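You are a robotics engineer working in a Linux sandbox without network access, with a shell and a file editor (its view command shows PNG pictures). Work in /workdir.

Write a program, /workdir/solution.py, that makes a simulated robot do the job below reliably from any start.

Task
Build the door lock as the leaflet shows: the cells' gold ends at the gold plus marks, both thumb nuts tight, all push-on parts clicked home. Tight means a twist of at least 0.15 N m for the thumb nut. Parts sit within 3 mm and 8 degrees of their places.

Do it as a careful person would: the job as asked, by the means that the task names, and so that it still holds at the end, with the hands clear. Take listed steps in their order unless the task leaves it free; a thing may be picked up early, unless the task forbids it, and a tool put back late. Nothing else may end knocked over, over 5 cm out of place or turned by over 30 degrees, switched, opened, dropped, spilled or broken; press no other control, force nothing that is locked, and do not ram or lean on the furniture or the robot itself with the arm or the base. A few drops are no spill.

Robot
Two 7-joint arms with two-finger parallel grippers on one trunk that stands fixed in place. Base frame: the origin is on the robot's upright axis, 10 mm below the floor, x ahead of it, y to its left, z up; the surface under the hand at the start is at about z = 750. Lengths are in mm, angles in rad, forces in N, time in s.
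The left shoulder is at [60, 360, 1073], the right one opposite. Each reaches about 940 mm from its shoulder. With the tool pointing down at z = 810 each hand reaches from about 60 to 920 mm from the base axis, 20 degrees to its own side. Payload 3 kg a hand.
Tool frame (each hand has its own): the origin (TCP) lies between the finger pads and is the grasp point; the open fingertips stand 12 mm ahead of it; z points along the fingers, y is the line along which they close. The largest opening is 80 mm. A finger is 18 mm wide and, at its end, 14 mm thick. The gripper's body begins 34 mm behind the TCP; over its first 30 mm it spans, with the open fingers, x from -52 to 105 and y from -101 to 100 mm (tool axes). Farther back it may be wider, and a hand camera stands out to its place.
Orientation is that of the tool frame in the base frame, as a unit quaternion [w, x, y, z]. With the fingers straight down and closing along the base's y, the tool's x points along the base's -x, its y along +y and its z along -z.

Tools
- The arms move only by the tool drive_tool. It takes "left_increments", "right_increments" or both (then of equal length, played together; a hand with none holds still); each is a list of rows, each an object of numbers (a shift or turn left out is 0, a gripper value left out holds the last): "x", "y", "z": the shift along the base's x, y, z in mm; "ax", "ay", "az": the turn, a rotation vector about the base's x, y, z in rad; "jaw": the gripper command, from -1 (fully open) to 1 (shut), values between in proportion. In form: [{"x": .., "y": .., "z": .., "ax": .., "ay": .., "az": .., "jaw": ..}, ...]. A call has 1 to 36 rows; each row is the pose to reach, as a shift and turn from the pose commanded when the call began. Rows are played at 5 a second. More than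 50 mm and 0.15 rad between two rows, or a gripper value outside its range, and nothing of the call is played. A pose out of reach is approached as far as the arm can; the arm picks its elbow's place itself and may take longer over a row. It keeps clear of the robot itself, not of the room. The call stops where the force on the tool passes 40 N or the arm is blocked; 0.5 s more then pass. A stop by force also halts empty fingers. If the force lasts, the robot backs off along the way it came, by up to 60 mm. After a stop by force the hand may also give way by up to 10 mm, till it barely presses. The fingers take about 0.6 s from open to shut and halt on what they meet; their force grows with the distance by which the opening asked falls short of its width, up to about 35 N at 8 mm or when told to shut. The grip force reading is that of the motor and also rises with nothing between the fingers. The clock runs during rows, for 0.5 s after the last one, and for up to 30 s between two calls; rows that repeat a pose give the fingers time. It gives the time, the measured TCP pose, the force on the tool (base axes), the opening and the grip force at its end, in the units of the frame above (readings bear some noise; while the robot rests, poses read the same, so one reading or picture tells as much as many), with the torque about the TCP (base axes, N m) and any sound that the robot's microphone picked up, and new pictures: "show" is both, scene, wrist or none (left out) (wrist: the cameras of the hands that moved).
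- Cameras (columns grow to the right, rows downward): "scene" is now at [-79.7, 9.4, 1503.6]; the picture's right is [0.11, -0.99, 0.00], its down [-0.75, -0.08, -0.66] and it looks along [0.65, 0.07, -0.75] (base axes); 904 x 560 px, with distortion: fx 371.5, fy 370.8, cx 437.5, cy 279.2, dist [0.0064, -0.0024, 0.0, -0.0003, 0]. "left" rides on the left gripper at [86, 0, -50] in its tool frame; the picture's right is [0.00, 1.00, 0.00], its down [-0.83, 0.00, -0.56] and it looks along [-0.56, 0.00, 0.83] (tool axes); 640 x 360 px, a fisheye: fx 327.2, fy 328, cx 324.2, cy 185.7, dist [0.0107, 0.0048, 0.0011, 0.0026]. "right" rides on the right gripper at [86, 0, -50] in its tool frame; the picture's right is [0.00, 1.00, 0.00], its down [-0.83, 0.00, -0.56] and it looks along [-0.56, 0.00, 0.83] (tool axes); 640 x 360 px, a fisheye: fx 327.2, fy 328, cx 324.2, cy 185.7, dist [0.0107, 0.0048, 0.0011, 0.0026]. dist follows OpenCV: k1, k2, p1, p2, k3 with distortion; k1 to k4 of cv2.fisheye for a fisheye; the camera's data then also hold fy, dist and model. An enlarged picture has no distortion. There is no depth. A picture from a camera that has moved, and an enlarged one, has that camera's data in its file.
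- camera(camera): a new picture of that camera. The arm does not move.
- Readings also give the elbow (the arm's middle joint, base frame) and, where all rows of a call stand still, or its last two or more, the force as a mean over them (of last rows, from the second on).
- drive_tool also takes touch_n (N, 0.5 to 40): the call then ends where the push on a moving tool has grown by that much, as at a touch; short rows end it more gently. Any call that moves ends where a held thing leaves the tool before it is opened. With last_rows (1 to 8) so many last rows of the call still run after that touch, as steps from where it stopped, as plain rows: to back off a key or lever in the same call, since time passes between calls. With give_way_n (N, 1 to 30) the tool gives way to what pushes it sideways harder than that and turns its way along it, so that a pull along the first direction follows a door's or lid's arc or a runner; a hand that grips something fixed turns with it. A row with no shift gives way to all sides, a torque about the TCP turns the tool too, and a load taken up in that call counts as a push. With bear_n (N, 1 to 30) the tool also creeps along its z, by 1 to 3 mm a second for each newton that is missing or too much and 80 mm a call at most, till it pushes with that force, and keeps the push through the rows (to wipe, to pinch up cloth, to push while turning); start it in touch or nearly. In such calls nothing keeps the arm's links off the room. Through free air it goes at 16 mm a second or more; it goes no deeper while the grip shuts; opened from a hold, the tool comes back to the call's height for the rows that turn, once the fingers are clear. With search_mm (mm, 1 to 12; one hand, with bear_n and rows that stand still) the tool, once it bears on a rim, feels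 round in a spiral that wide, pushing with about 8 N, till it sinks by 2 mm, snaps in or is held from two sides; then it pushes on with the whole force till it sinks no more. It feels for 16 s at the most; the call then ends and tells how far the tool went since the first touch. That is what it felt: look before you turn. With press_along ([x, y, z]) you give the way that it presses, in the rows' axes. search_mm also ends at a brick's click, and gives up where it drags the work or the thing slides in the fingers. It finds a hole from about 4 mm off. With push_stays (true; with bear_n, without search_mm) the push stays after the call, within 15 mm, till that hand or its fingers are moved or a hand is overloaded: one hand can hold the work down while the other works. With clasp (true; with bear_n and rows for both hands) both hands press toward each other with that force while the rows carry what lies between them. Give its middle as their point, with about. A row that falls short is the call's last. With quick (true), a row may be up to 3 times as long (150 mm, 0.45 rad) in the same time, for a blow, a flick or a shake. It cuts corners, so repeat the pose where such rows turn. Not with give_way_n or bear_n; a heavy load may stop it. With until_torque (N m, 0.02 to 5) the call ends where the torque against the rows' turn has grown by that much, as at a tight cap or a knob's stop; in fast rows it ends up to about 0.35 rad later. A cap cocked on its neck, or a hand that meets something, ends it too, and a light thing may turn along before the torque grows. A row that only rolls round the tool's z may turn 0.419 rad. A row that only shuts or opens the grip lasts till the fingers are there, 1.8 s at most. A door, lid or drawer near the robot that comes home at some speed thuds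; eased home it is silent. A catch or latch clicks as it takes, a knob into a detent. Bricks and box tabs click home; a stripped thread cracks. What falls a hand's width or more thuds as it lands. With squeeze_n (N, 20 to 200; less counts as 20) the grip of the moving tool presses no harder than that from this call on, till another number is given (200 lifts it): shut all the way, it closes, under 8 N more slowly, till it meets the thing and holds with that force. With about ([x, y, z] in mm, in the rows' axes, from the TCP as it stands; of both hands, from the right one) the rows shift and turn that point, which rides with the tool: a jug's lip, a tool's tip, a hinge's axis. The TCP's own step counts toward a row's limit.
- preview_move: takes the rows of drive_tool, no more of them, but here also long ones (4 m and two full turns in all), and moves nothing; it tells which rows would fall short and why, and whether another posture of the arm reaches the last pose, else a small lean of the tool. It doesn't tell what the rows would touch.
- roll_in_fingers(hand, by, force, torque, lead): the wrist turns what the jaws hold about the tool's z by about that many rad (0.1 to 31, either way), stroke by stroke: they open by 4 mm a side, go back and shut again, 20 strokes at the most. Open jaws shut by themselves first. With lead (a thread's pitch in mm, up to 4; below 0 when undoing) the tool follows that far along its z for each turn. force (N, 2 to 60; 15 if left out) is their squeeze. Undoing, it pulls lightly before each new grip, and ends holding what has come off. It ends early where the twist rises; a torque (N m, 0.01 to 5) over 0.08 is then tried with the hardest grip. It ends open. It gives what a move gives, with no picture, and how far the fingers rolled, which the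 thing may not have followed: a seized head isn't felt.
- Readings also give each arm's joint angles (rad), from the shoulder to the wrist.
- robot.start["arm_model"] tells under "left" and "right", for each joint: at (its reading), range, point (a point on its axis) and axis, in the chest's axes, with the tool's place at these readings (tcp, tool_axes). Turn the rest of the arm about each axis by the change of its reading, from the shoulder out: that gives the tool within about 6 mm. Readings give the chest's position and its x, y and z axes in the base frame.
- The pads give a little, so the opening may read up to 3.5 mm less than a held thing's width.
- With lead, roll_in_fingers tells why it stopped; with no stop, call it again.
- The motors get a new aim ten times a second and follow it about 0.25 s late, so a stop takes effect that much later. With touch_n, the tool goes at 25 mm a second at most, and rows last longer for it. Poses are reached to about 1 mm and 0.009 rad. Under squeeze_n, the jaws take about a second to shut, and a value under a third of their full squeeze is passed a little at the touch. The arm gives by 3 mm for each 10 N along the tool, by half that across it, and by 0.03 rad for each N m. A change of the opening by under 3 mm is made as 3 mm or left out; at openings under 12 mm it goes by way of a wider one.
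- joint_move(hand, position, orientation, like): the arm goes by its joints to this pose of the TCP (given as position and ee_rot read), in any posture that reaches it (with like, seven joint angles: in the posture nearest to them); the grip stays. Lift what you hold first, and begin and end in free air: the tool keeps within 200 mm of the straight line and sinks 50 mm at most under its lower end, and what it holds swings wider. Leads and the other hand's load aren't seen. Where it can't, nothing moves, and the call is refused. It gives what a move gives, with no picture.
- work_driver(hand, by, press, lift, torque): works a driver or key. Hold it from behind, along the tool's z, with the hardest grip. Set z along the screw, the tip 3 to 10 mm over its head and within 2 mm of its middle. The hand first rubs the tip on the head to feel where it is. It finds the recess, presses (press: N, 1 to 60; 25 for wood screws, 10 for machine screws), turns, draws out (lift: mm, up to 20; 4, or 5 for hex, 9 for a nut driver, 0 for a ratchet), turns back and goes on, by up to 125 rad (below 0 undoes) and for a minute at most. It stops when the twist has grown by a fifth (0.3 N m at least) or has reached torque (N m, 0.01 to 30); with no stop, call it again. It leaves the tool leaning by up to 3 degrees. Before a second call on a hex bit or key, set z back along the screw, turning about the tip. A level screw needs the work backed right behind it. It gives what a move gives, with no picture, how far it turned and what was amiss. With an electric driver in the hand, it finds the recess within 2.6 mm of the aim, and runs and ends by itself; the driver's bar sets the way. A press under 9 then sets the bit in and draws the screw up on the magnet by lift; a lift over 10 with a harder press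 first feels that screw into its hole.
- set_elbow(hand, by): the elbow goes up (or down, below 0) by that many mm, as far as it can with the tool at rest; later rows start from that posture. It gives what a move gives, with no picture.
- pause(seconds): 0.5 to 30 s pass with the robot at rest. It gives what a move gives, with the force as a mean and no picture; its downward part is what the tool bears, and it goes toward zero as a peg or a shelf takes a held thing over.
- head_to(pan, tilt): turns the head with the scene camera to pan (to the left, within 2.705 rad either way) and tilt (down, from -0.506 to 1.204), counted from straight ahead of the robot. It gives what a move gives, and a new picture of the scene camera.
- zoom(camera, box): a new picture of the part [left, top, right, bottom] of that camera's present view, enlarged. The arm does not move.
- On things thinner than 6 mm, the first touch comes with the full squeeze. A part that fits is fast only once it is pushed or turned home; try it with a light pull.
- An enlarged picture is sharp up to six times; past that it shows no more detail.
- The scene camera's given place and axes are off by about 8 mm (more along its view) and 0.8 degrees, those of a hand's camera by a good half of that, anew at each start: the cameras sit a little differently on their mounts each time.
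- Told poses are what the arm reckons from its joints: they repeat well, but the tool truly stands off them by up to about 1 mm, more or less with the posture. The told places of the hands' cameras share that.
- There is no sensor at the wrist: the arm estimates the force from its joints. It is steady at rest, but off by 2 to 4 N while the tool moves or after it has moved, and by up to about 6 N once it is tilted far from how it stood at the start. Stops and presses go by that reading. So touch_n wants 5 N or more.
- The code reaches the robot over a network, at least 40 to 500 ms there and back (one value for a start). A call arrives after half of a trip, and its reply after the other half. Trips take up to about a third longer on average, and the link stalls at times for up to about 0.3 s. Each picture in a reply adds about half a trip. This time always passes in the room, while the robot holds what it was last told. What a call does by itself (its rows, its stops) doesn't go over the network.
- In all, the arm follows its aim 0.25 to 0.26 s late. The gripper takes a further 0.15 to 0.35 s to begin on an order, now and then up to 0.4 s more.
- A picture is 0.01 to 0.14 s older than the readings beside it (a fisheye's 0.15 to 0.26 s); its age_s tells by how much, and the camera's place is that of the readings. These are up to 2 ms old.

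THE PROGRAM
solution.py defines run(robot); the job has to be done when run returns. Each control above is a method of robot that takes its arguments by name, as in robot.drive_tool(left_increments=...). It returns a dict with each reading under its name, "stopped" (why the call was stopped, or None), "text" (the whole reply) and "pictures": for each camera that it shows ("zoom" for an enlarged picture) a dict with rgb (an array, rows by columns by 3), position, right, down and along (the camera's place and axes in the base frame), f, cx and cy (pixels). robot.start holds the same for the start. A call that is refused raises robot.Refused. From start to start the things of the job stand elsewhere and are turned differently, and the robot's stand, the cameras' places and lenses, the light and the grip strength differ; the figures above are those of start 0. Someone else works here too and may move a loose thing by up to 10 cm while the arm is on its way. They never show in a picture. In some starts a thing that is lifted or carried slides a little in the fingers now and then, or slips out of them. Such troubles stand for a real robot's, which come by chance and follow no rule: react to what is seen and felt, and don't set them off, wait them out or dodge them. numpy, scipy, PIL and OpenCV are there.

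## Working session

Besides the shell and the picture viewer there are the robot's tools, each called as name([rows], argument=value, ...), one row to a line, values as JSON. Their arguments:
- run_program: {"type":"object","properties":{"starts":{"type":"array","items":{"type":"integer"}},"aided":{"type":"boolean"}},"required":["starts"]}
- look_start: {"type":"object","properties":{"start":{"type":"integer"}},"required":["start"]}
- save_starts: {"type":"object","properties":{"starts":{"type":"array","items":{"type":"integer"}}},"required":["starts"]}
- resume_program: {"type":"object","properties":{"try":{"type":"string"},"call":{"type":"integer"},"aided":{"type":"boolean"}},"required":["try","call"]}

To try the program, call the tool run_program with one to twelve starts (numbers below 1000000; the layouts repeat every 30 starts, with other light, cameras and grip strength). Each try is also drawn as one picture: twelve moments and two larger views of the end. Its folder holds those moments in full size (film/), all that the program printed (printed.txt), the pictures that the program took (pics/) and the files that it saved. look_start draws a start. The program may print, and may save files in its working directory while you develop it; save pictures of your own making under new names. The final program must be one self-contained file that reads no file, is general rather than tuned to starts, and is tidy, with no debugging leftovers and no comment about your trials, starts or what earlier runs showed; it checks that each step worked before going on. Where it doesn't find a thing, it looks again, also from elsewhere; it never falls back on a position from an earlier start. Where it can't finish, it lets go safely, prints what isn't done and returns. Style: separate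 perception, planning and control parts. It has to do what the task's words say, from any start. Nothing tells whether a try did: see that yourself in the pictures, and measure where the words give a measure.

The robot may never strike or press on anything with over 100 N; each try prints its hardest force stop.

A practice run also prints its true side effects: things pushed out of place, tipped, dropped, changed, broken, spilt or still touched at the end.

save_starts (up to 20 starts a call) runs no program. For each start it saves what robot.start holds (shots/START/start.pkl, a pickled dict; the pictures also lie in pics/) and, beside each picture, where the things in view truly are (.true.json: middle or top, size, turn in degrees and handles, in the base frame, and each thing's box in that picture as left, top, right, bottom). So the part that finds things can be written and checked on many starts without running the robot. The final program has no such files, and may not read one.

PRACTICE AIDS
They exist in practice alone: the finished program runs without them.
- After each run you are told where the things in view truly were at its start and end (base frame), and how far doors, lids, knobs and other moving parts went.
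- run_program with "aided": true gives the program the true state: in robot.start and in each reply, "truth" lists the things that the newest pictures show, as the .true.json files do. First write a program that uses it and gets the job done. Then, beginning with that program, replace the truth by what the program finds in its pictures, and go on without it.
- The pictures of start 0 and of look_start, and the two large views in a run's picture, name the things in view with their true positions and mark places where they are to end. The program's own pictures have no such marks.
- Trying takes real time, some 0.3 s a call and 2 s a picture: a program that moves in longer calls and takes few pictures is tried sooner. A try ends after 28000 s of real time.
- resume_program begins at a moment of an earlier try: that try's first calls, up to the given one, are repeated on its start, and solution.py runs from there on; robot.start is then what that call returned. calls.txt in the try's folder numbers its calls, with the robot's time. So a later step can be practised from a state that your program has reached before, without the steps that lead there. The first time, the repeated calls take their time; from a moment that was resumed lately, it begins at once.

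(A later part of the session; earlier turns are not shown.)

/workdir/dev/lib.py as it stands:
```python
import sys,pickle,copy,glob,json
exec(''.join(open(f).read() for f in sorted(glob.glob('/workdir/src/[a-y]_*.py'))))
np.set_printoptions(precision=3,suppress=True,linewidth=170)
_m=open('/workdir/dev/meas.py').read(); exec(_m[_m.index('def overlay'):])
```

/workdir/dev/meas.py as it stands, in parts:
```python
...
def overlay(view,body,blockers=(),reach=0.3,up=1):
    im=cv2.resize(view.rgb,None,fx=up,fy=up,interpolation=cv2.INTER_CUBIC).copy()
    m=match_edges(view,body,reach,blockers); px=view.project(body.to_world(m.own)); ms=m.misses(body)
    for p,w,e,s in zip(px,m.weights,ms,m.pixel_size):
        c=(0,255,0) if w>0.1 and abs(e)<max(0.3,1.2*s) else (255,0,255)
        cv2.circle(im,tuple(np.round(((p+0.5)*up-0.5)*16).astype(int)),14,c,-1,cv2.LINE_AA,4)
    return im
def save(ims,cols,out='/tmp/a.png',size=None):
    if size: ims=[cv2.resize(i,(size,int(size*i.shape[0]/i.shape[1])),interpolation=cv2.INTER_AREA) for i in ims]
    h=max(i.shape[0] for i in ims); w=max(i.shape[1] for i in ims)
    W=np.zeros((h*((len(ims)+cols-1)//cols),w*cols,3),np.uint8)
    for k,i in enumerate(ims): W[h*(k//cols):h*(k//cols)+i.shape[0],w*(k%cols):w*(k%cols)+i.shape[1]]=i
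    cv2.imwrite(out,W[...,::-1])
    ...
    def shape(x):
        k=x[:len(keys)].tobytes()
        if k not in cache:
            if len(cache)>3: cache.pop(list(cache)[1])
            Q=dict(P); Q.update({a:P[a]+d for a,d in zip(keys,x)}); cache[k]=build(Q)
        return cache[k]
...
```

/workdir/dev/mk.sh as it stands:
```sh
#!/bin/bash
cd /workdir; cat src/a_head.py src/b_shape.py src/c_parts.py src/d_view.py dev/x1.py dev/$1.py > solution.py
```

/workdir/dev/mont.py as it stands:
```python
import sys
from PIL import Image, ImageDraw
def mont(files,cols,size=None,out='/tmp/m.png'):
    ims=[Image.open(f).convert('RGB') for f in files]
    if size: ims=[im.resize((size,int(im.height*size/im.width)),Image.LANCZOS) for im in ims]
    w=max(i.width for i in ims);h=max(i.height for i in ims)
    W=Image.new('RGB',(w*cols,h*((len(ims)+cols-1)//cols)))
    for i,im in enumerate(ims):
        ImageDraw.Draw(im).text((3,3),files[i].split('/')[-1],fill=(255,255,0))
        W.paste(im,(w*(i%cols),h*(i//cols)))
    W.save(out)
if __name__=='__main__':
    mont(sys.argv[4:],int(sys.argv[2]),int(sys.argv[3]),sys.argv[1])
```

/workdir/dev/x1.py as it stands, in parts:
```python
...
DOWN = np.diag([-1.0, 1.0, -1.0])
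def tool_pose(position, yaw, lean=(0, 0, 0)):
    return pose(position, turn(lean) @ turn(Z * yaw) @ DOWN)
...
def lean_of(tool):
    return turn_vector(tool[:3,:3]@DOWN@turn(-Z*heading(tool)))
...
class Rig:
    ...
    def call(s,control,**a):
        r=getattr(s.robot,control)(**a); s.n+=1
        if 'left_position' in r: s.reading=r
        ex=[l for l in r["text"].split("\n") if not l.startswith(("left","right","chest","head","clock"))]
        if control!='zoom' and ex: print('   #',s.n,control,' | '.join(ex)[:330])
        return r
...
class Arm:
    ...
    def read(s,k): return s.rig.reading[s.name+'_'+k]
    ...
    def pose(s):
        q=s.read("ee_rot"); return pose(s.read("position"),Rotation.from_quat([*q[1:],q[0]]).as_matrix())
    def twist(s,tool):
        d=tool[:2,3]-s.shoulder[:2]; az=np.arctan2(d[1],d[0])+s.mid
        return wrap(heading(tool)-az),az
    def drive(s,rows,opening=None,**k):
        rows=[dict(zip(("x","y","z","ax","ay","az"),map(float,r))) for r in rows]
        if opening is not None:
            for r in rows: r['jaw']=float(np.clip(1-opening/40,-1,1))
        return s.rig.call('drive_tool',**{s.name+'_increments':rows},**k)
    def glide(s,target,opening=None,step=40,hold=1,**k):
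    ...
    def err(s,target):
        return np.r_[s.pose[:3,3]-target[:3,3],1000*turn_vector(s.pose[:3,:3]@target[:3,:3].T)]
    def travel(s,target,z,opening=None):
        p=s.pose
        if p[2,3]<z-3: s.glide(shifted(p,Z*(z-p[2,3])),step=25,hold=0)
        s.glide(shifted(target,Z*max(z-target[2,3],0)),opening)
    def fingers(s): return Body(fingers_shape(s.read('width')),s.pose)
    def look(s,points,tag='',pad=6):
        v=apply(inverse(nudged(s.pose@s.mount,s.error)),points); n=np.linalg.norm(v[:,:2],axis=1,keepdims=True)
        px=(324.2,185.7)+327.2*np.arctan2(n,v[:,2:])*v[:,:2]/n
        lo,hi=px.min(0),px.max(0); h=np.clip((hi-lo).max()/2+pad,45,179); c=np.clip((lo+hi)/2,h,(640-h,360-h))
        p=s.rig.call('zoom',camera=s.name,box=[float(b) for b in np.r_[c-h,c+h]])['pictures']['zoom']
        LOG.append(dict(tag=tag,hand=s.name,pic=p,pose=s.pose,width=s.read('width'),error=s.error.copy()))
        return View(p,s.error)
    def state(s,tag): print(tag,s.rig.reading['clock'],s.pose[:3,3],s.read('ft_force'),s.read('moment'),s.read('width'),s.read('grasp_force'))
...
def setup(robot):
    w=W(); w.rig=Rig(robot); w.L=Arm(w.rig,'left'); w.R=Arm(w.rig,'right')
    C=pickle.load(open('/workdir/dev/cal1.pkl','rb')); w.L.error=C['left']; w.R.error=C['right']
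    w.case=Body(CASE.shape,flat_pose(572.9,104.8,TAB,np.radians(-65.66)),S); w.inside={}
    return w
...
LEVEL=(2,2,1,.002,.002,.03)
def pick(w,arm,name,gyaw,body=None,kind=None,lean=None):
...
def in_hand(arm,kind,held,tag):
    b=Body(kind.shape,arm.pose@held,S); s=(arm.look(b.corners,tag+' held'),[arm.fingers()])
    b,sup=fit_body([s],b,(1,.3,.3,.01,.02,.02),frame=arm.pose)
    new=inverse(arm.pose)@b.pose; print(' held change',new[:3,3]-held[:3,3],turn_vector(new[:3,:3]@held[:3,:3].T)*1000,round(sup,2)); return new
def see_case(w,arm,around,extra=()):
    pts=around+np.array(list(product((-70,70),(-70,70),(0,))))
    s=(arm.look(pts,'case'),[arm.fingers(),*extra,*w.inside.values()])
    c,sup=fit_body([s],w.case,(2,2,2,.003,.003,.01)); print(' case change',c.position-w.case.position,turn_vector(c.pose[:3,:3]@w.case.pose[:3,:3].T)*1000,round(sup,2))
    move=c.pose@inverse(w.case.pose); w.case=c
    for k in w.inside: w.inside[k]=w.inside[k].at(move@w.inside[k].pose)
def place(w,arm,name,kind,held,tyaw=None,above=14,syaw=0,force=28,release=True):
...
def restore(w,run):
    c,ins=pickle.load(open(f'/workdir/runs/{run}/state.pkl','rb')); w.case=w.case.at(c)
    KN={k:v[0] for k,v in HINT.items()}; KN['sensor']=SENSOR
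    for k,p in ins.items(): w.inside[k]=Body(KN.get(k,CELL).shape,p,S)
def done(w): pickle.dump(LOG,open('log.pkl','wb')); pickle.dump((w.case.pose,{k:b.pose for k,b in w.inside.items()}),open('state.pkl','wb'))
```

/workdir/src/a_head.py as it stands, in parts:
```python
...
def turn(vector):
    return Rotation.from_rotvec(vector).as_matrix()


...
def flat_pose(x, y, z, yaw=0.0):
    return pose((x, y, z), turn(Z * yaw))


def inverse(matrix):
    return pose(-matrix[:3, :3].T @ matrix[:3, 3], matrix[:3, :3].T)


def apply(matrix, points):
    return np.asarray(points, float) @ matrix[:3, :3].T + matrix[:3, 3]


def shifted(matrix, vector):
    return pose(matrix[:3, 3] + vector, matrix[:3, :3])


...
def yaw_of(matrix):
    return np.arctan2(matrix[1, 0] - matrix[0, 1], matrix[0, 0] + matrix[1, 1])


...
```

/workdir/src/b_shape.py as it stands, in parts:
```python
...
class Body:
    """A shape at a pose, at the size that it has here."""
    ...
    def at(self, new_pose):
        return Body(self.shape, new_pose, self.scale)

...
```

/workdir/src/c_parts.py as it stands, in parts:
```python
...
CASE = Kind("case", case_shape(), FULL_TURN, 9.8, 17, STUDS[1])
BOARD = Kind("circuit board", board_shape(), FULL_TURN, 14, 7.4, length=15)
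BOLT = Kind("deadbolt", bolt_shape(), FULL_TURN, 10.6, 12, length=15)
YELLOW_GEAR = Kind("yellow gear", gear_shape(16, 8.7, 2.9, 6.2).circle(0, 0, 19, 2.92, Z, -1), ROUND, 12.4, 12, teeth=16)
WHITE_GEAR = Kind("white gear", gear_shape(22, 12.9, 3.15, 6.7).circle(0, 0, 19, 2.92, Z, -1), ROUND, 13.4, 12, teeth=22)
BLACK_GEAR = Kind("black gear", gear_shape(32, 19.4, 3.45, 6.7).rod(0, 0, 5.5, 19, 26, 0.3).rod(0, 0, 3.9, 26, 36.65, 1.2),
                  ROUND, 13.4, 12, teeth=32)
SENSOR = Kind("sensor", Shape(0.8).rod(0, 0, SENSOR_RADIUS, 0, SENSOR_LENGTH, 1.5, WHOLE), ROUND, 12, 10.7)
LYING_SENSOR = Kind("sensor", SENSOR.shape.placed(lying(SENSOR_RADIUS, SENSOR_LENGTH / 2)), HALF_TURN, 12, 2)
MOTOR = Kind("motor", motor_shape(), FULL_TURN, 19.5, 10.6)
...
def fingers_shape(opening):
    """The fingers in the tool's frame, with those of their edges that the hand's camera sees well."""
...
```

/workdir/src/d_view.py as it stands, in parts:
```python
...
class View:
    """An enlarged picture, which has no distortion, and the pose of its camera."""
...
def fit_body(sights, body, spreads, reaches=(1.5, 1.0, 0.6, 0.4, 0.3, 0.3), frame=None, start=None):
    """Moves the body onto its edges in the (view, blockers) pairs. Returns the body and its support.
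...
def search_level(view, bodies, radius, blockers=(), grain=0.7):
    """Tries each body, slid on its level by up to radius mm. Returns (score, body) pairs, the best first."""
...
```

```bash
cd /workdir && cut -c1-150 runs/012_start0/printed.txt | head -72; python dev/mont.py /tmp/a.png 5 320 $(ls runs/012_start0/pics/*zoom.png | tail -n +16 | head -15)
```

```text
white twist (np.float64(0.7850000000000001), np.float64(-0.9343904832973446))
 found [684.46 266.39 749.66] 0.87 [684.95 266.31 748.79] 0.86 arm err [ 0.44 -0.19 -0.4   7.68 -4.58 -5.36]
 shut 98.5 [685.  266.2 772.8] [0.9, -1.0, 0.7] [0.14, 0.0, 0.07] 11.2 34.5
white place twist (np.float64(-0.18257092374907025), np.float64(-1.2261898553408894))
 held change [-0.   -0.45 -0.23] [10.93  3.67 -4.01] 0.9
 case change [-0.3   0.03  0.05] [-0.59 -0.05 -0.78] 0.74
 lean [ -3.66 -15.8    0.  ]
 err [-0.43  0.03  0.22 -5.18  2.31 -1.24]
 err [ 0.47 -0.17 -0.48  3.27  3.    0.12]
 before 105.5 [563.5 122.4 791.1] [-0.5, -1.0, -1.3] [0.14, -0.23, -0.03] 11.2 35.2
   # 14 drive_tool stopped in row 18 (left hand): the force on the tool changed by as much as was asked; the commanded pose now lies on the row's line
 touch err [ 0.17 -0.07  0.12  3.27  3.    0.12]
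 touch 109.7 [563.2 122.5 777.7] [-0.7, -0.6, -0.8] [0.16, -0.05, 0.07] 10.9 35.2
 open 111.0 [563.1 122.4 777.6] [0.2, 0.2, -1.0] [0.19, 0.06, -0.06] 17.0 0.1
 case change [0.33 0.27 0.12] [-1.15  0.48 -0.32] 0.76
 SEATED white [-21.76  -2.21   4.23] vs (-21.5, -2, 4.2) [ 0.   -0.   -0.03] 0.87
black twist (np.float64(0.7850000000000001), np.float64(-1.0270451952141242))
 found [806.36 176.11 749.  ] 0.85 [806.41 176.12 748.93] 0.65 arm err [ 0.53  0.59 -0.84 -4.21 -1.5  -2.93]
 shut 120.8 [807.1 176.1 771.5] [-0.9, -0.7, 0.6] [-0.03, -0.03, -0.04] 11.2 35.0
black place twist (np.float64(1.6052849629931565), np.float64(-1.182562368758802))
 held change [ 0.04  0.23 -0.01] [-1.76 -2.79 -2.76] 0.81
 case change [-0.04 -0.3   0.18] [-0.28 -1.81  0.38] 0.78
 lean [-2.22  5.43 -0.  ]
 err [-0.54  0.14 -0.4   2.22 -5.43 -0.09]
 err [-0.04 -0.06 -0.1   2.22 -5.43 -0.09]
 before 127.2 [549.9 153.8 790.5] [-0.9, -0.6, 0.2] [0.06, -0.27, -0.02] 11.2 35.5
   # 32 drive_tool stopped in row 18 (left hand): the force on the tool changed by as much as was asked; the commanded pose now lies on the row's line
 touch err [ 0.06  0.14 -0.3   0.54  2.39 -0.09]
 touch 131.5 [550.  154.  776.3] [-1.2, -0.5, -0.7] [0.02, -0.18, -0.05] 11.2 34.7
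 open 132.7 [550.1 153.9 776.2] [-1.3, -0.4, -0.5] [0.04, -0.19, -0.05] 17.3 0.1
 case change [-0.22  0.05 -0.45] [-1.42  0.43 -0.93] 0.76
 SEATED black [-57.73  -1.75   4.4 ] vs (-58, -2, 4.2) [0.   0.   1.83] 0.81
sensor twist (np.float64(0.40065221305989596), np.float64(-0.8052448666496892))
 found [745.9  345.65 749.45] 0.81 [746.73 345.43 748.43] 0.94 arm err [ 0.2   0.25  0.47 -0.41 -1.98  5.47]
 shut 142.1 [746.  346.  763.8] [0.3, -1.7, 0.2] [0.19, -0.16, -0.02] 9.6 35.5
twist (np.float64(-2.3552511400278635), np.float64(-0.6323342315959523))
   # 47 drive_tool stopped in row 9 (left hand): the force on the tool changed by as much as was asked; the commanded pose now lies on the row's line,
[-0.08 -0.34 -0.76  2.22  4.23 -3.84]
[450.63 418.82 748.99] 0.15160754533294515 0.8557692307692307
grip [[-0.91  0.    0.42  1.28]
 [ 0.    1.    0.    0.  ]
 [-0.42  0.   -0.91 16.07]
 [ 0.    0.    0.    1.  ]]
tilted 163.7 [453.3 419.2 781.7] [0.4, -2.9, 1.7] [0.41, 0.22, 0.3] 29.8 0.1
[ 1.41  0.19 16.64  0.53 14.07 -1.56]
shut 165.4 [453.3 419.2 781.7] [0.5, -2.8, 1.5] [0.44, 0.2, 0.28] 0.0 26.8
 held change [-0.02 -0.02 -0.  ] [ 0.18  0.18 -0.55] 0.0
place [[  0.26  -0.15   0.95 418.5 ]
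 [  0.04   0.99   0.15 415.17]
 [ -0.96   0.     0.26 765.14]
 [  0.     0.     0.     1.  ]] [ 0.28 -1.81 -0.  ] (np.float64(0.7833912594083534), np.float64(-0.6323167030939916))
pre 169.2 [451.1 418.7 841.1] [-0.7, -2.4, -0.5] [0.29, 0.05, 0.2] 0.0 26.6
[  33.9     3.53   69.36 -201.47 1303.74   -2.87]
sensor twist (np.float64(0.7850000000000001), np.float64(-0.63233232698572))
 found [447.31 418.18 749.79] 0.66 [447.26 418.13 749.63] 0.57 arm err [ 0.69 -0.18 -0.71 -5.99 -0.45 -2.93]
 shut 182.2 [447.5 417.9 772.3] [-1.1, -1.0, 3.6] [0.05, 0.06, 0.02] 0.0 27.1
sensor place twist (np.float64(0.2571933798130628), np.float64(-1.231273270701132))
 held change [0.08 0.   0.01] [-0.   0.5  0. ] 0.21
 case change [-0.13  0.15  0.17] [ 3.57 -0.2   1.24] 0.68
 lean [-3.03  7.87  0.  ]
 err [-0.12  0.66  0.13  3.23  1.06 -0.98]
 err [-0.32 -0.34 -0.17  3.24  1.07  0.79]
 before 189.3 [512.  143.1 783.5] [0.5, -1.0, -1.1] [0.18, 0.11, -0.1] 0.0 26.7
   # 81 drive_tool stopped in row 11 (left hand): the force on the tool changed by as much as was asked; the commanded pose now lies on the row's line
 touch err [-0.52 -0.44 -1.27  3.24  1.07  0.79]
 touch 192.3 [511.8 143.  775.4] [-0.1, 0.6, 1.2] [0.12, 0.01, 0.16] 0.0 27.5
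 bear 12 [-0.22 -0.44 -2.17  0.63  4.7  -0.97]
 bear 194.1 [512.1 143.  774.5] [-3.6, 2.8, 13.3] [0.09, 0.18, 0.12] 0.0 27.4
 bear 20 [-0.22 -0.44 -2.57 -1.14  5.64 -0.96]
 bear 195.9 [512.1 143.  774.1] [-5.9, 3.8, 20.2] [0.1, 0.27, 0.11] 0.0 26.9
 bear 28 [-0.62 -0.44 -2.97 -3.85  4.8  -3.66]
 bear 197.8 [511.7 143.  773.7] [-8.8, 4.8, 27.9] [0.14, 0.38, 0.08] 0.0 27.1
```

View /tmp/a.png

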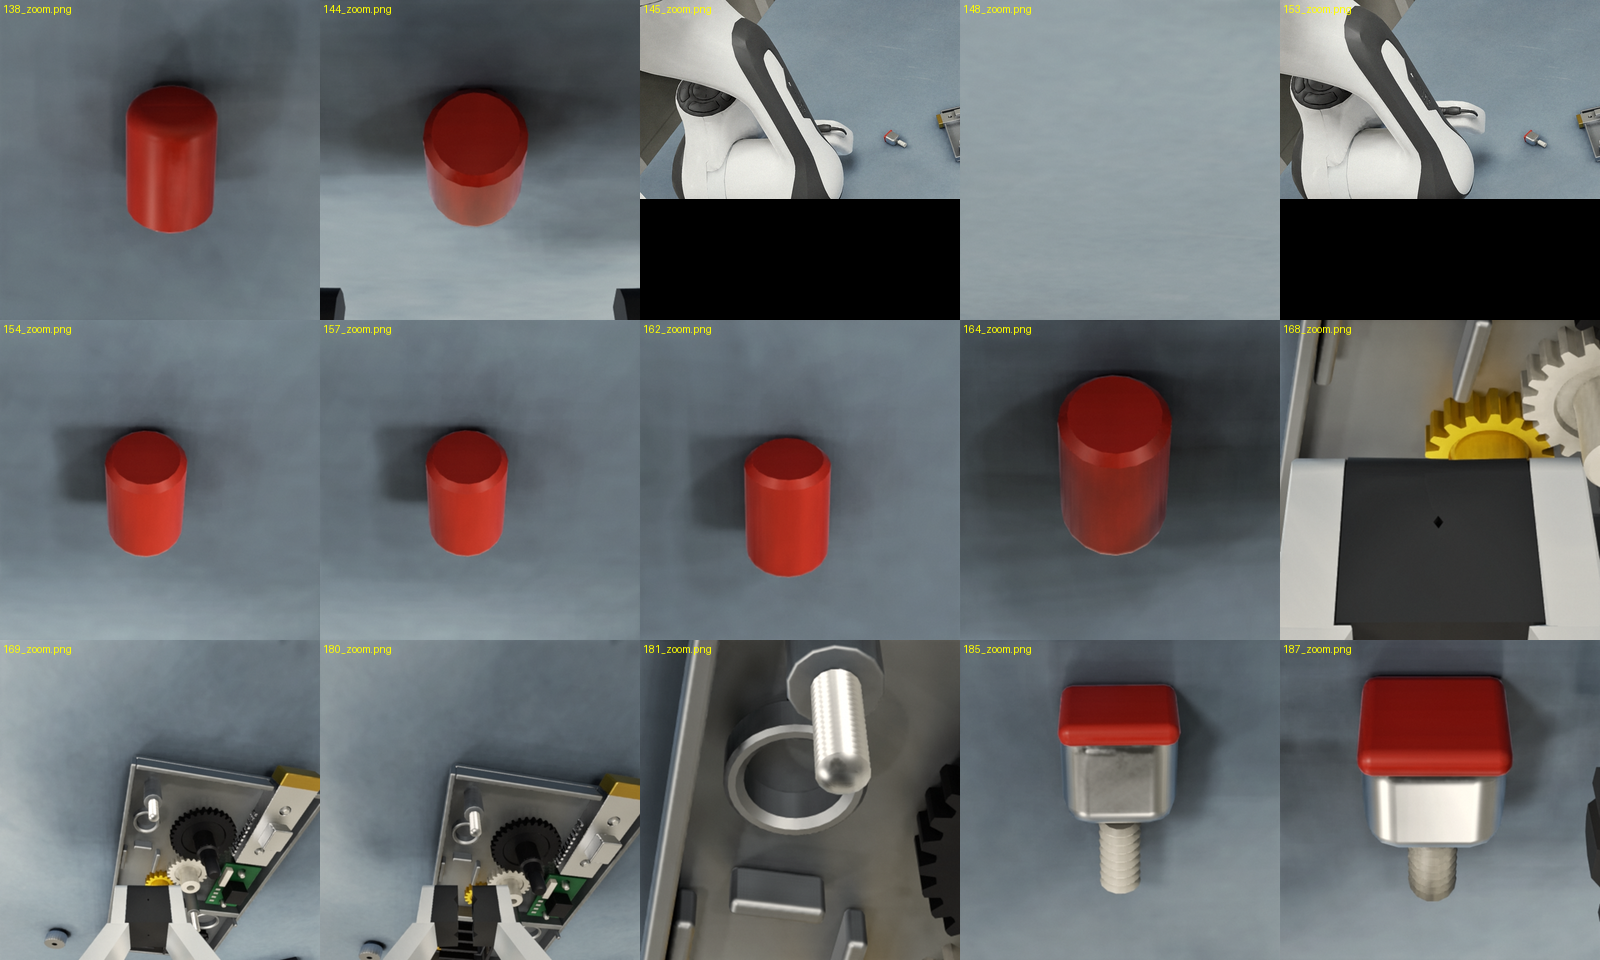

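```bash
cd /workdir && cat > dev/e9.py <<'E'
def stand(w,L):
    kind=LYING_SENSOR; body=Body(kind.shape,flat_pose(450.6,418.8,TAB,0.15),S)
    k,h=pick(w,L,'sensor',0,body,kind)
    P=flat_pose(580,420,TAB,0.15-2.6); T=P@inverse(h); print('twist',L.twist(T))
    L.travel(shifted(T,Z*8),L.pose[2,3]); L.glide(shifted(T,Z*6),step=15)
    L.drive([np.r_[0,0,-i,0,0,0] for i in np.arange(1,10,1.0)],touch_n=6); print(L.err(T))
    L.drive([np.zeros(6)],30); L.glide(shifted(T,Z*55),step=20)
    body=Body(kind.shape,P,S); s=(L.look(body.corners,'lying',15),[L.fingers()])
    body=search_level(s[0],[body],6,s[1])[0][1]; body,sup=fit_body([s],body,LEVEL); print(body.position,yaw_of(body.pose),sup)
    th,ph=np.radians(25),np.radians(54)
    R=turn(Y*th)@turn(Z*np.pi)@DOWN
    low=R@np.array([8.8,0,12.3]); G=pose(np.array([9.5,0,1.2])-low,R); print('grip',G[:3,3],R[:,2],R[:,0])
    T=body.pose@G
    L.glide(shifted(T,Z*40),30); L.glide(shifted(T,Z*6),step=15); L.glide(T,step=5,touch_n=6); L.state('tilted'); print(L.err(T),L.read('joint angles'))
    L.look(body.corners,'tilt',30); w.rig.call('zoom',camera='scene',box=[200,200,400,325])
    L.drive([np.zeros(6)],0); L.state('shut'); h=inverse(L.pose)@body.pose
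    L.glide(shifted(L.pose,Z*40),step=20); h=in_hand(L,kind,h,'lying')
    U=flat_pose(580,420,TAB,yaw_of(body.pose))@pose((0,0,0),turn(-Y*(th+ph))); 
    U=shifted(U,Z*(TAB-apply(U,[-8.7*S,0,6*S])[2]+0.9))
    T=U@inverse(h); print('place',T[:3,3],lean_of(T),L.twist(T))
    L.glide(shifted(T,Z*40)); L.glide(shifted(T,Z*6),step=15); L.state('pre'); print(L.err(shifted(T,Z*6)),L.read('joint angles'))
    L.drive([np.r_[0,0,-i,0,0,0] for i in np.arange(1,10,1.0)],touch_n=6); print(L.err(T))
    w.rig.call('zoom',camera='scene',box=[200,200,400,325]); L.look(apply(U,kind.shape.corners*S),'standing',30)
    L.drive([np.zeros(6)],L.read('width')+5); L.drive([np.zeros(6)],30); L.look(apply(U,kind.shape.corners*S),'standing',30)
    L.glide(shifted(T,Z*50),step=15)
    p=apply(U,[-8.7*S,0,6*S]); return Body(SENSOR.shape,flat_pose(p[0],p[1],TAB),S)
def run(robot):
    w=setup(robot); L,R=w.L,w.R; restore(w,'012_start0'); del w.inside['sensor']
    try:
        b=stand(w,L)
        k,h=pick(w,L,'sensor',0,b,SENSOR); place(w,L,'sensor',k,h,tyaw=np.radians(10),above=7)
        k,h=pick(w,L,'cover',np.pi/2,lean=np.array([-0.1,-0.2,0])*0+np.array([0.0,-0.0,0])); 
    finally: done(w)
E
sed -i "s/^        k,h=pick(w,L,'cover'.*$//" dev/e9.py; dev/mk.sh e9; python -c "import solution"; tail -1 runs/012_start0/calls.txt
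```

```text
172 229.3 s zoom
```

resume_program(try="012_start0", call=172)

```text
start 0: the program ran to its end; ended at 302 s after 53 calls; force stops 0; side effects: none; picture: runs/013_start0/film.png
truly, at the start (base frame, mm): door lock case middle [573.0, 105.0, 768.0], turned -66.0 degrees; steel deadbolt middle [707.0, 404.0, 759.0], turned 76.0 degrees; black spindle gear middle [807.0, 176.0, 767.0], turned 141.0 degrees; white drive gear middle [685.0, 266.0, 758.0], turned -77.0 degrees; yellow worm gear middle [790.0, 269.0, 758.0], turned -149.0 degrees; green circuit board middle [526.0, 430.0, 755.0], turned 6.0 degrees; gear cover middle [788.0, 0.0, 761.0], turned -114.0 degrees; penlight cell middle [678.0, -182.0, 760.0], turned -92.0 degrees; penlight cell middle [677.0, -214.0, 760.0], turned -92.0 degrees; penlight cell middle [676.0, -246.0, 760.0], turned -92.0 degrees; penlight cell middle [675.0, -278.0, 760.0], turned -92.0 degrees; small motor middle [514.0, 277.0, 757.0], turned -116.0 degrees; red heat sensor middle [747.0, 346.0, 755.0], turned -23.0 degrees; thumb nut middle [524.0, -30.0, 755.0], turned 90.0 degrees; thumb nut middle [404.0, -231.0, 755.0], turned -156.0 degrees; bronze knob middle [541.0, -398.0, 757.0], turned -139.0 degrees
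truly, at the end (base frame, mm): door lock case middle [571.0, 105.0, 768.0], turned -66.0 degrees; steel deadbolt middle [571.0, 187.0, 763.0], turned -66.0 degrees; black spindle gear middle [547.0, 153.0, 772.0], turned 179.0 degrees; white drive gear middle [561.0, 123.0, 763.0], turned -149.0 degrees; yellow worm gear middle [552.0, 100.0, 763.0], turned -93.0 degrees; green circuit board middle [597.0, 129.0, 764.0], turned -66.0 degrees; gear cover middle [788.0, 0.0, 761.0], turned -114.0 degrees; penlight cell middle [678.0, -182.0, 760.0], turned -92.0 degrees; penlight cell middle [677.0, -214.0, 760.0], turned -92.0 degrees; penlight cell middle [676.0, -246.0, 760.0], turned -92.0 degrees; penlight cell middle [675.0, -278.0, 760.0], turned -92.0 degrees; small motor middle [529.0, 106.0, 762.0], turned -66.0 degrees; red heat sensor middle [513.0, 142.0, 763.0], turned -27.0 degrees; thumb nut middle [524.0, -30.0, 755.0], turned 90.0 degrees; thumb nut middle [404.0, -231.0, 755.0], turned -156.0 degrees; bronze knob middle [541.0, -398.0, 757.0], turned -139.0 degrees
.39]
[580.53 419.95 749.21] -2.454527307135199 0.7428571428571429
grip [ 6.72  0.   16.07] [-0.42  0.   -0.91] [ 0.91 -0.   -0.42]
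tilted 259.8 [575.4 415.4 765.7] [-1.3, -1.8, -0.9] [0.3, -0.07, 0.03] 29.8 0.0
[ 0.06 -0.29  0.43  1.37  0.41 -5.69] [0.517, 0.641, -0.487, 2.461, 0.192, -0.206, 0.646]
shut 261.4 [575.3 415.4 765.7] [-1.2, -1.8, -0.9] [0.3, -0.07, 0.04] 9.6 34.9
 held change [-0.06 -0.26 -0.  ] [2.89 1.17 0.5 ] 0.64
place [591.45 429.41 767.25] [-0.6   0.73 -0.  ] (np.float64(1.3361382293210688), np.float64(-0.6551319353369267))
pre 267.3 [591.5 429.8 773. ] [1.1, 1.4, 1.7] [0.14, -0.14, -0.01] 9.6 35.3
[ 0.05  0.39 -0.25 -5.48  8.54 -0.39] [-0.185, 0.969, -0.101, 1.417, 0.407, 1.676, 0.239]
   # 26 drive_tool stopped in row 9 (left hand): the force on the tool changed by as much as was asked; the commanded pose now lies on the row's line, as far along as the tool got
[ 0.05  0.29 -1.05 -3.8   9.14 -1.25]
sensor twist (np.float64(0.7850000000000001), np.float64(-0.662887989511479))
 found [584.83 423.76 748.94] 0.95 [585.02 423.79 748.79] 0.95 arm err [-0.03  0.64  0.13  4.11 -1.75  5.18]
 shut 283.4 [584.8 424.4 771.2] [0.2, -0.3, 0.3] [-0.1, -0.06, 0.13] 9.9 34.7
sensor place twist (np.float64(0.2560759082526354), np.float64(-1.231019259794212))
 held change [-0.07  0.21  0.07] [-3.13  0.86 -0.11] 0.93
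 case change [ 0.31  0.73 -0.15] [-1.26 -0.6   1.15] 0.51
 lean [ 0.99 -2.13  0.  ]
 err [-0.03 -0.12 -0.91 -4.62 -0.47 -0.01]
 err [ 0.17 -0.22  0.19  7.02  0.15 -0.  ]
 before 290.3 [511.7 144.6 783.5] [-0.4, -1.4, 0.3] [0.27, 0.01, -0.01] 9.9 34.8
   # 46 drive_tool stopped in row 6 (left hand): the force on the tool changed by as much as was asked; the commanded pose now lies on the row's line, as far along as the tool got
 touch err [ 0.17 -0.02  5.29  5.25  1.09 -0.  ]
 touch 292.2 [511.7 144.8 781.6] [0.0, -1.2, -0.2] [0.17, 0.03, 0.04] 9.9 35.4
 bear 12 [ 0.37 -0.32  5.19  7.02  0.15 -0.  ]
 bear 294.1 [511.9 144.5 781.5] [-4.8, 0.7, 12.1] [0.23, -0.02, -0.01] 9.9 35.5
 bear 20 [ 0.77 -1.72  4.59  4.21 -5.15 -0.01]
 bear 295.9 [512.3 143.1 780.9] [-4.8, -1.4, 19.7] [0.15, -0.08, 0.03] 9.9 35.0
 bear 28 [ 1.77 -2.32 -0.71  3.28 -6.92 -2.71]
 bear 297.8 [513.3 142.5 775.6] [-5.6, -3.4, 26.6] [0.14, 0.21, -0.04] 10.2 35.2
 open 299.8 [513.2 142.6 775.6] [0.4, -0.5, -0.2] [0.01, -0.08, 0.03] 16.0 0.1
 case change [-0.   -0.38  0.03] [ 1.68 -0.54 -0.08] 0.5
 SEATED sensor [-63.95 -43.6    4.06] vs (-64.1, -42.2, 4.2) [0.   0.   0.05] 0.57
```

```bash
cd /workdir && export OMP_NUM_THREADS=1; cat > /tmp/f.py <<'E'
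exec(open('/workdir/dev/lib.py').read())
L=pickle.load(open('runs/013_start0/log.pkl','rb')); print([e['tag'] for e in L])
c,ins=pickle.load(open('runs/013_start0/state.pkl','rb')); S=.937
KN=dict(board=BOARD,bolt=BOLT,yellow=YELLOW_GEAR,white=WHITE_GEAR,black=BLACK_GEAR,motor=MOTOR,sensor=SENSOR)
B=[Body(KN[k].shape,p,S) for k,p in ins.items()]
ims=[e['pic']['rgb'] for e in L if e['tag'] in('tilt','standing','sensor held','sensor seated')]
for e in L:
    if e['tag']=='case': v=View(e['pic'],e['error']); ims.append(overlay(v,Body(CASE.shape,c,S),B+[Body(fingers_shape(e['width']),e['pose'])]))
save(ims[:5],5,size=300,out='/tmp/b.png'); save(ims[5:],2,size=750,out='/tmp/c.png')
cv2.imwrite('/tmp/a.png',np.vstack([cv2.imread('/tmp/b.png'),cv2.imread('/tmp/c.png')]))
E
python /tmp/f.py
```

```text
['sensor above', 'sensor at', 'lying', 'tilt', 'lying held', 'standing', 'standing', 'sensor above', 'sensor at', 'sensor held', 'case', 'case', 'sensor seated']
```

View /tmp/a.png

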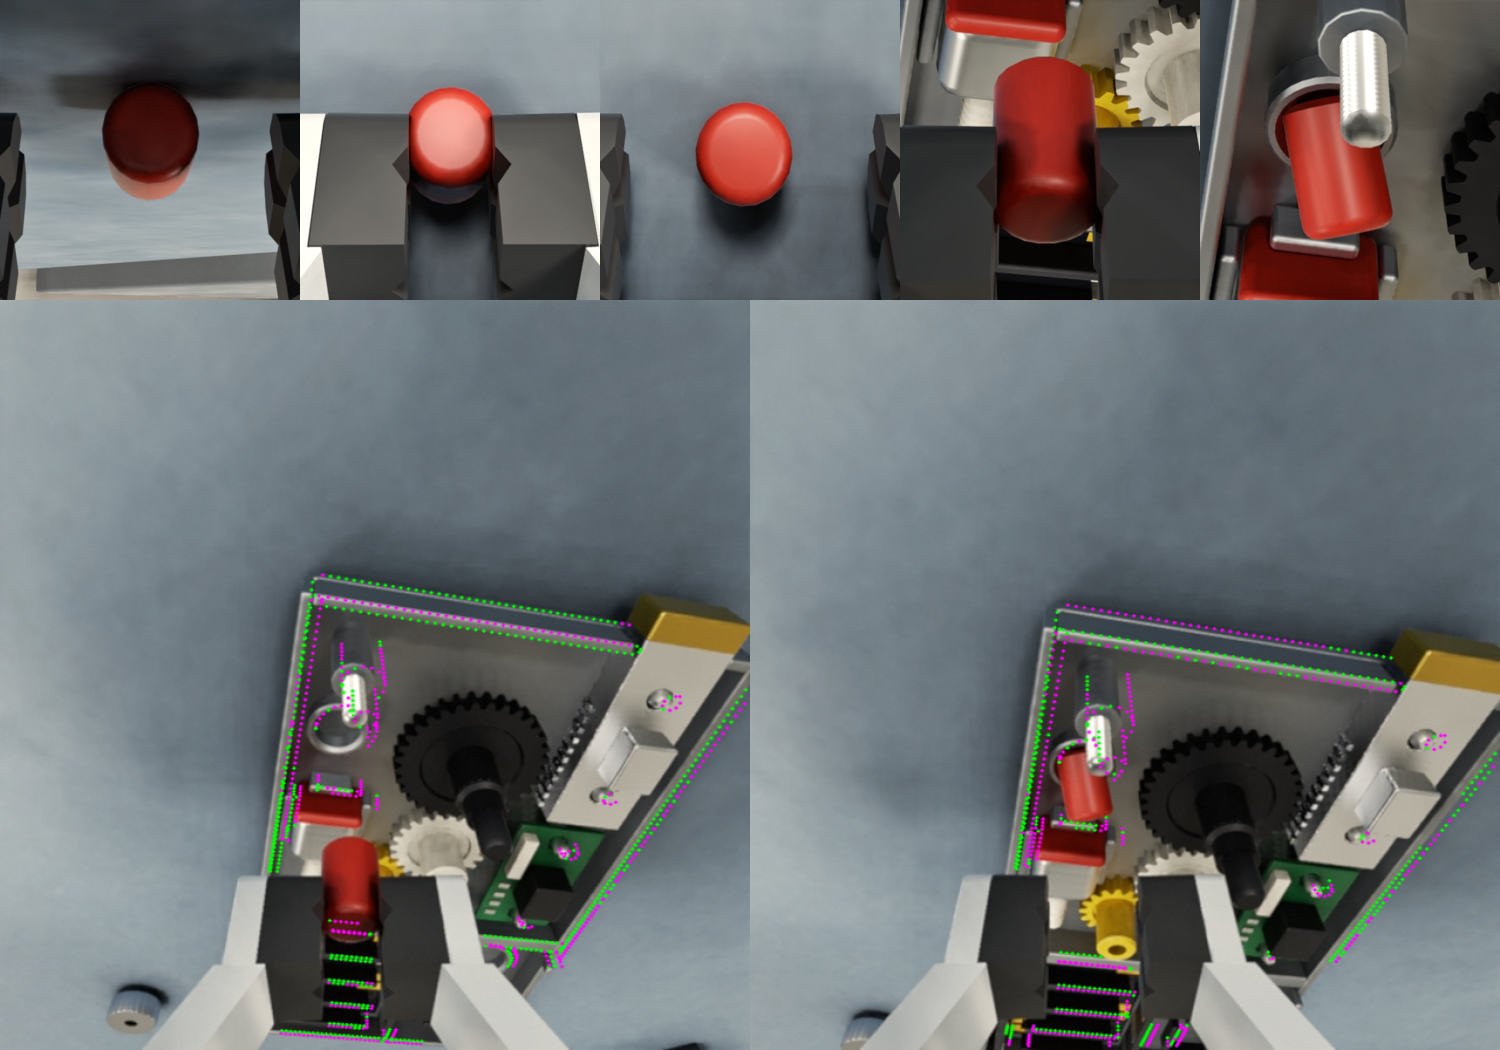

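```bash
cd /workdir
python - <<'E'
s=open('dev/x1.py').read()
s=s.replace("    c,sup=fit_body([s],w.case,(2,2,2,.003,.003,.01));","""    c0=search_level(s[0],[w.case.at(w.case.pose@flat_pose(0,0,0,a)) for a in np.arange(-.03,.031,.01)],6,s[1],0.5)[0][1]
    c,sup=max((fit_body([s],c,(2,2,1,.003,.003,.01),(1,.6,.4,.3,.3)) for c in (w.case,c0)),key=lambda t:t[1]);""")
open('dev/x1.py','w').write(s)
E
cat > dev/e10.py <<'E'
def run(robot):
    w=setup(robot); L,R=w.L,w.R; restore(w,'013_start0')
    try:
        L.glide(tool_pose(L.pose[:3,3]+Z*50,-1.0)); see_case(w,L,w.case.position)
        k,h=pick(w,L,'cover',np.pi); place(w,L,'cover',k,h,above=24)
        for n in ('board','bolt','yellow','white','motor','sensor'): del w.inside[n]
        k,h=pick(w,L,'nut',0); T=place(w,L,'nut',k,h,tyaw=0.5,above=12,force=0,release=False)
        L.look(apply(T,[[0,0,20],[0,20,0],[0,-20,0]]),'nut on')
        for i in range(2):
            r=w.rig.call('roll_in_fingers',hand='left',by=6.28,force=15,torque=0.25,lead=1.0); L.state('rolled'); print(L.err(T))
            L.look(apply(T,[[0,0,20],[0,20,0],[0,-20,0]]),'nut on')
    finally: done(w)
E
dev/mk.sh e10; python -c "import solution"; tail -1 runs/013_start0/calls.txt
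```

```text
225 301.6 s zoom
```

resume_program(try="013_start0", call=225)

```text
start 0: the program ran to its end; ended at 409 s after 43 calls; force stops 0; side effects: none; picture: runs/014_start0/film.png
truly, at the start (base frame, mm): door lock case middle [573.0, 105.0, 768.0], turned -66.0 degrees; steel deadbolt middle [707.0, 404.0, 759.0], turned 76.0 degrees; black spindle gear middle [807.0, 176.0, 767.0], turned 141.0 degrees; white drive gear middle [685.0, 266.0, 758.0], turned -77.0 degrees; yellow worm gear middle [790.0, 269.0, 758.0], turned -149.0 degrees; green circuit board middle [526.0, 430.0, 755.0], turned 6.0 degrees; gear cover middle [788.0, 0.0, 761.0], turned -114.0 degrees; penlight cell middle [678.0, -182.0, 760.0], turned -92.0 degrees; penlight cell middle [677.0, -214.0, 760.0], turned -92.0 degrees; penlight cell middle [676.0, -246.0, 760.0], turned -92.0 degrees; penlight cell middle [675.0, -278.0, 760.0], turned -92.0 degrees; small motor middle [514.0, 277.0, 757.0], turned -116.0 degrees; red heat sensor middle [747.0, 346.0, 755.0], turned -23.0 degrees; thumb nut middle [524.0, -30.0, 755.0], turned 90.0 degrees; thumb nut middle [404.0, -231.0, 755.0], turned -156.0 degrees; bronze knob middle [541.0, -398.0, 757.0], turned -139.0 degrees
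truly, at the end (base frame, mm): door lock case middle [570.0, 105.0, 768.0], turned -66.0 degrees; steel deadbolt middle [571.0, 187.0, 763.0], turned -66.0 degrees; black spindle gear middle [547.0, 154.0, 772.0], turned 179.0 degrees; white drive gear middle [561.0, 123.0, 763.0], turned -149.0 degrees; yellow worm gear middle [552.0, 100.0, 763.0], turned -93.0 degrees; green circuit board middle [596.0, 129.0, 764.0], turned -66.0 degrees; gear cover middle [555.0, 141.0, 775.0], turned -66.0 degrees; penlight cell middle [678.0, -182.0, 760.0], turned -92.0 degrees; penlight cell middle [677.0, -214.0, 760.0], turned -92.0 degrees; penlight cell middle [676.0, -246.0, 760.0], turned -92.0 degrees; penlight cell middle [675.0, -278.0, 760.0], turned -92.0 degrees; small motor middle [528.0, 106.0, 762.0], turned -66.0 degrees; thumb nut middle [580.0, 103.0, 787.0], turned 98.0 degrees; thumb nut middle [404.0, -231.0, 755.0], turned -156.0 degrees; bronze knob middle [541.0, -398.0, 757.0], turned -139.0 degrees; green push button middle [702.0, -96.0, 756.0], turned -23.0 degrees
8
 case change [0.64 0.   0.44] [-0.47  0.06 -2.22] 0.74
 lean [ 1.61  3.21 -0.  ]
 err [-0.33  0.07  0.67 -4.38 -3.8  -2.73]
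 err [-0.03 -0.33 -0.93  4.5  -4.79 -4.42]
 before 325.2 [529.1 122.9 813.2] [-0.5, -0.7, -0.5] [0.09, 0.08, -0.08] 11.5 34.9
   # 16 drive_tool stopped in row 26 (left hand): the force on the tool changed by as much as was asked; the commanded pose now lies on the row's line, as far along as the tool got
 touch err [-0.03 -0.53  0.57  2.83 -3.71 -2.74]
 touch 331.1 [529.1 122.7 790.7] [-0.6, -1.0, 1.8] [0.14, -0.09, -0.15] 11.5 35.0
 bear 12 [ 0.07 -0.73  0.47  1.74 -5.38 -4.41]
 bear 332.9 [529.2 122.5 790.6] [-2.8, 1.0, 10.4] [-0.03, -0.1, -0.06] 11.5 35.3
 bear 20 [ 0.17 -0.73  0.47  1.74 -5.38 -2.74]
 bear 334.7 [529.3 122.5 790.6] [-5.2, 3.0, 19.5] [0.14, 0.11, -0.15] 11.5 34.7
 bear 28 [ 0.17 -0.73  0.47  3.42 -6.47 -2.74]
 bear 336.6 [529.3 122.5 790.6] [-7.3, 4.1, 27.2] [0.2, 0.14, -0.05] 11.5 34.9
 open 338.4 [529.6 122.5 790.5] [0.4, -0.8, -1.0] [-0.08, 0.0, 0.01] 17.6 0.1
 case change [ 0.21  0.07 -0.15] [0.01 0.1  0.56] 0.76
 SEATED cover [-41.65   0.31  14.27] vs (-42.5, 0, 13.5) [ 0. -0. -0.] 0.9
nut twist (np.float64(0.7850000000000001), np.float64(-1.4859409900152563))
 found [523.34 -30.42 749.29] 0.97 [523.75 -30.66 748.65] 0.97 arm err [-0.14 -0.28 -0.5   3.07 -3.25 -0.24]
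 shut 352.8 [523.2 -30.7 763.7] [-1.0, -1.1, 0.3] [0.03, -0.31, -0.11] 19.5 34.8
nut place twist (np.float64(0.5917651730401716), np.float64(-1.244643133622739))
 held change [-0.23 -0.08 -0.18] [ 0.44 -7.87  0.11] 0.99
 case change [-0.88  0.32 -0.47] [-1.93 -1.03  4.06] 0.7
 lean [6.04 4.83 0.  ]
 err [ 0.04 -0.15 -0.54 -0.34 -0.41 -2.9 ]
 err [ 0.14 -0.05  0.56 -0.32 -0.44  5.95]
 before 358.5 [578.8 103.3 803.5] [-0.8, -0.6, 0.1] [0.1, -0.16, -0.03] 19.5 34.8
   # 38 drive_tool stopped in row 8 (left hand): the force on the tool changed by as much as was asked; the commanded pose now lies on the row's line, as far along as the tool got
 touch err [ 0.54 -0.35  5.86 -0.32 -0.44  5.95]
 touch 360.7 [579.2 103.  796.8] [-2.3, -0.3, 0.1] [-0.03, -0.31, -0.05] 19.5 35.1
   # 40 roll_in_fingers fingers rolled: 6.283 | strokes: 3
rolled 380.4 [578.8 102.7 796.5] [-0.9, -0.9, -0.9] [-0.01, 0.0, -0.08] 31.7 0.1
[   0.14   -0.65    5.56    9.5   -33.32 3141.07]
   # 42 roll_in_fingers fingers rolled: 6.283 | strokes: 3
rolled 409.2 [579.2 102.5 796.7] [0.0, 0.0, 0.5] [0.01, 0.14, 0.08] 31.7 0.0
[    0.54    -0.85     5.76    -3.56    31.31 -3139.87]
```

```bash
cd /workdir && head -8 runs/014_start0/printed.txt; python dev/mont.py /tmp/a.png 4 400 $(ls runs/014_start0/pics/*zoom.png | tail -n 12)
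```

```text
 case change [-2.63 -1.22  0.02] [-2.95  2.12 -2.8 ] 0.73
cover twist (np.float64(2.4172784902025564), np.float64(-1.253685836612763))
 found [787.96   0.62 749.  ] 0.84 [788.07   0.37 749.39] 0.74 arm err [-0.67  0.13 -0.28  0.33  1.39  3.29]
 shut 311.8 [758.3   7.3 776.2] [0.4, 0.4, -1.2] [0.24, -0.12, 0.09] 11.5 35.4
cover place twist (np.float64(-3.0390825366898397), np.float64(-1.2509411823048613))
 held change [-0.43 -1.11  0.32] [-1.75  0.45  0.13] 0.88
 case change [0.64 0.   0.44] [-0.47  0.06 -2.22] 0.74
 lean [ 1.61  3.21 -0.  ]
```

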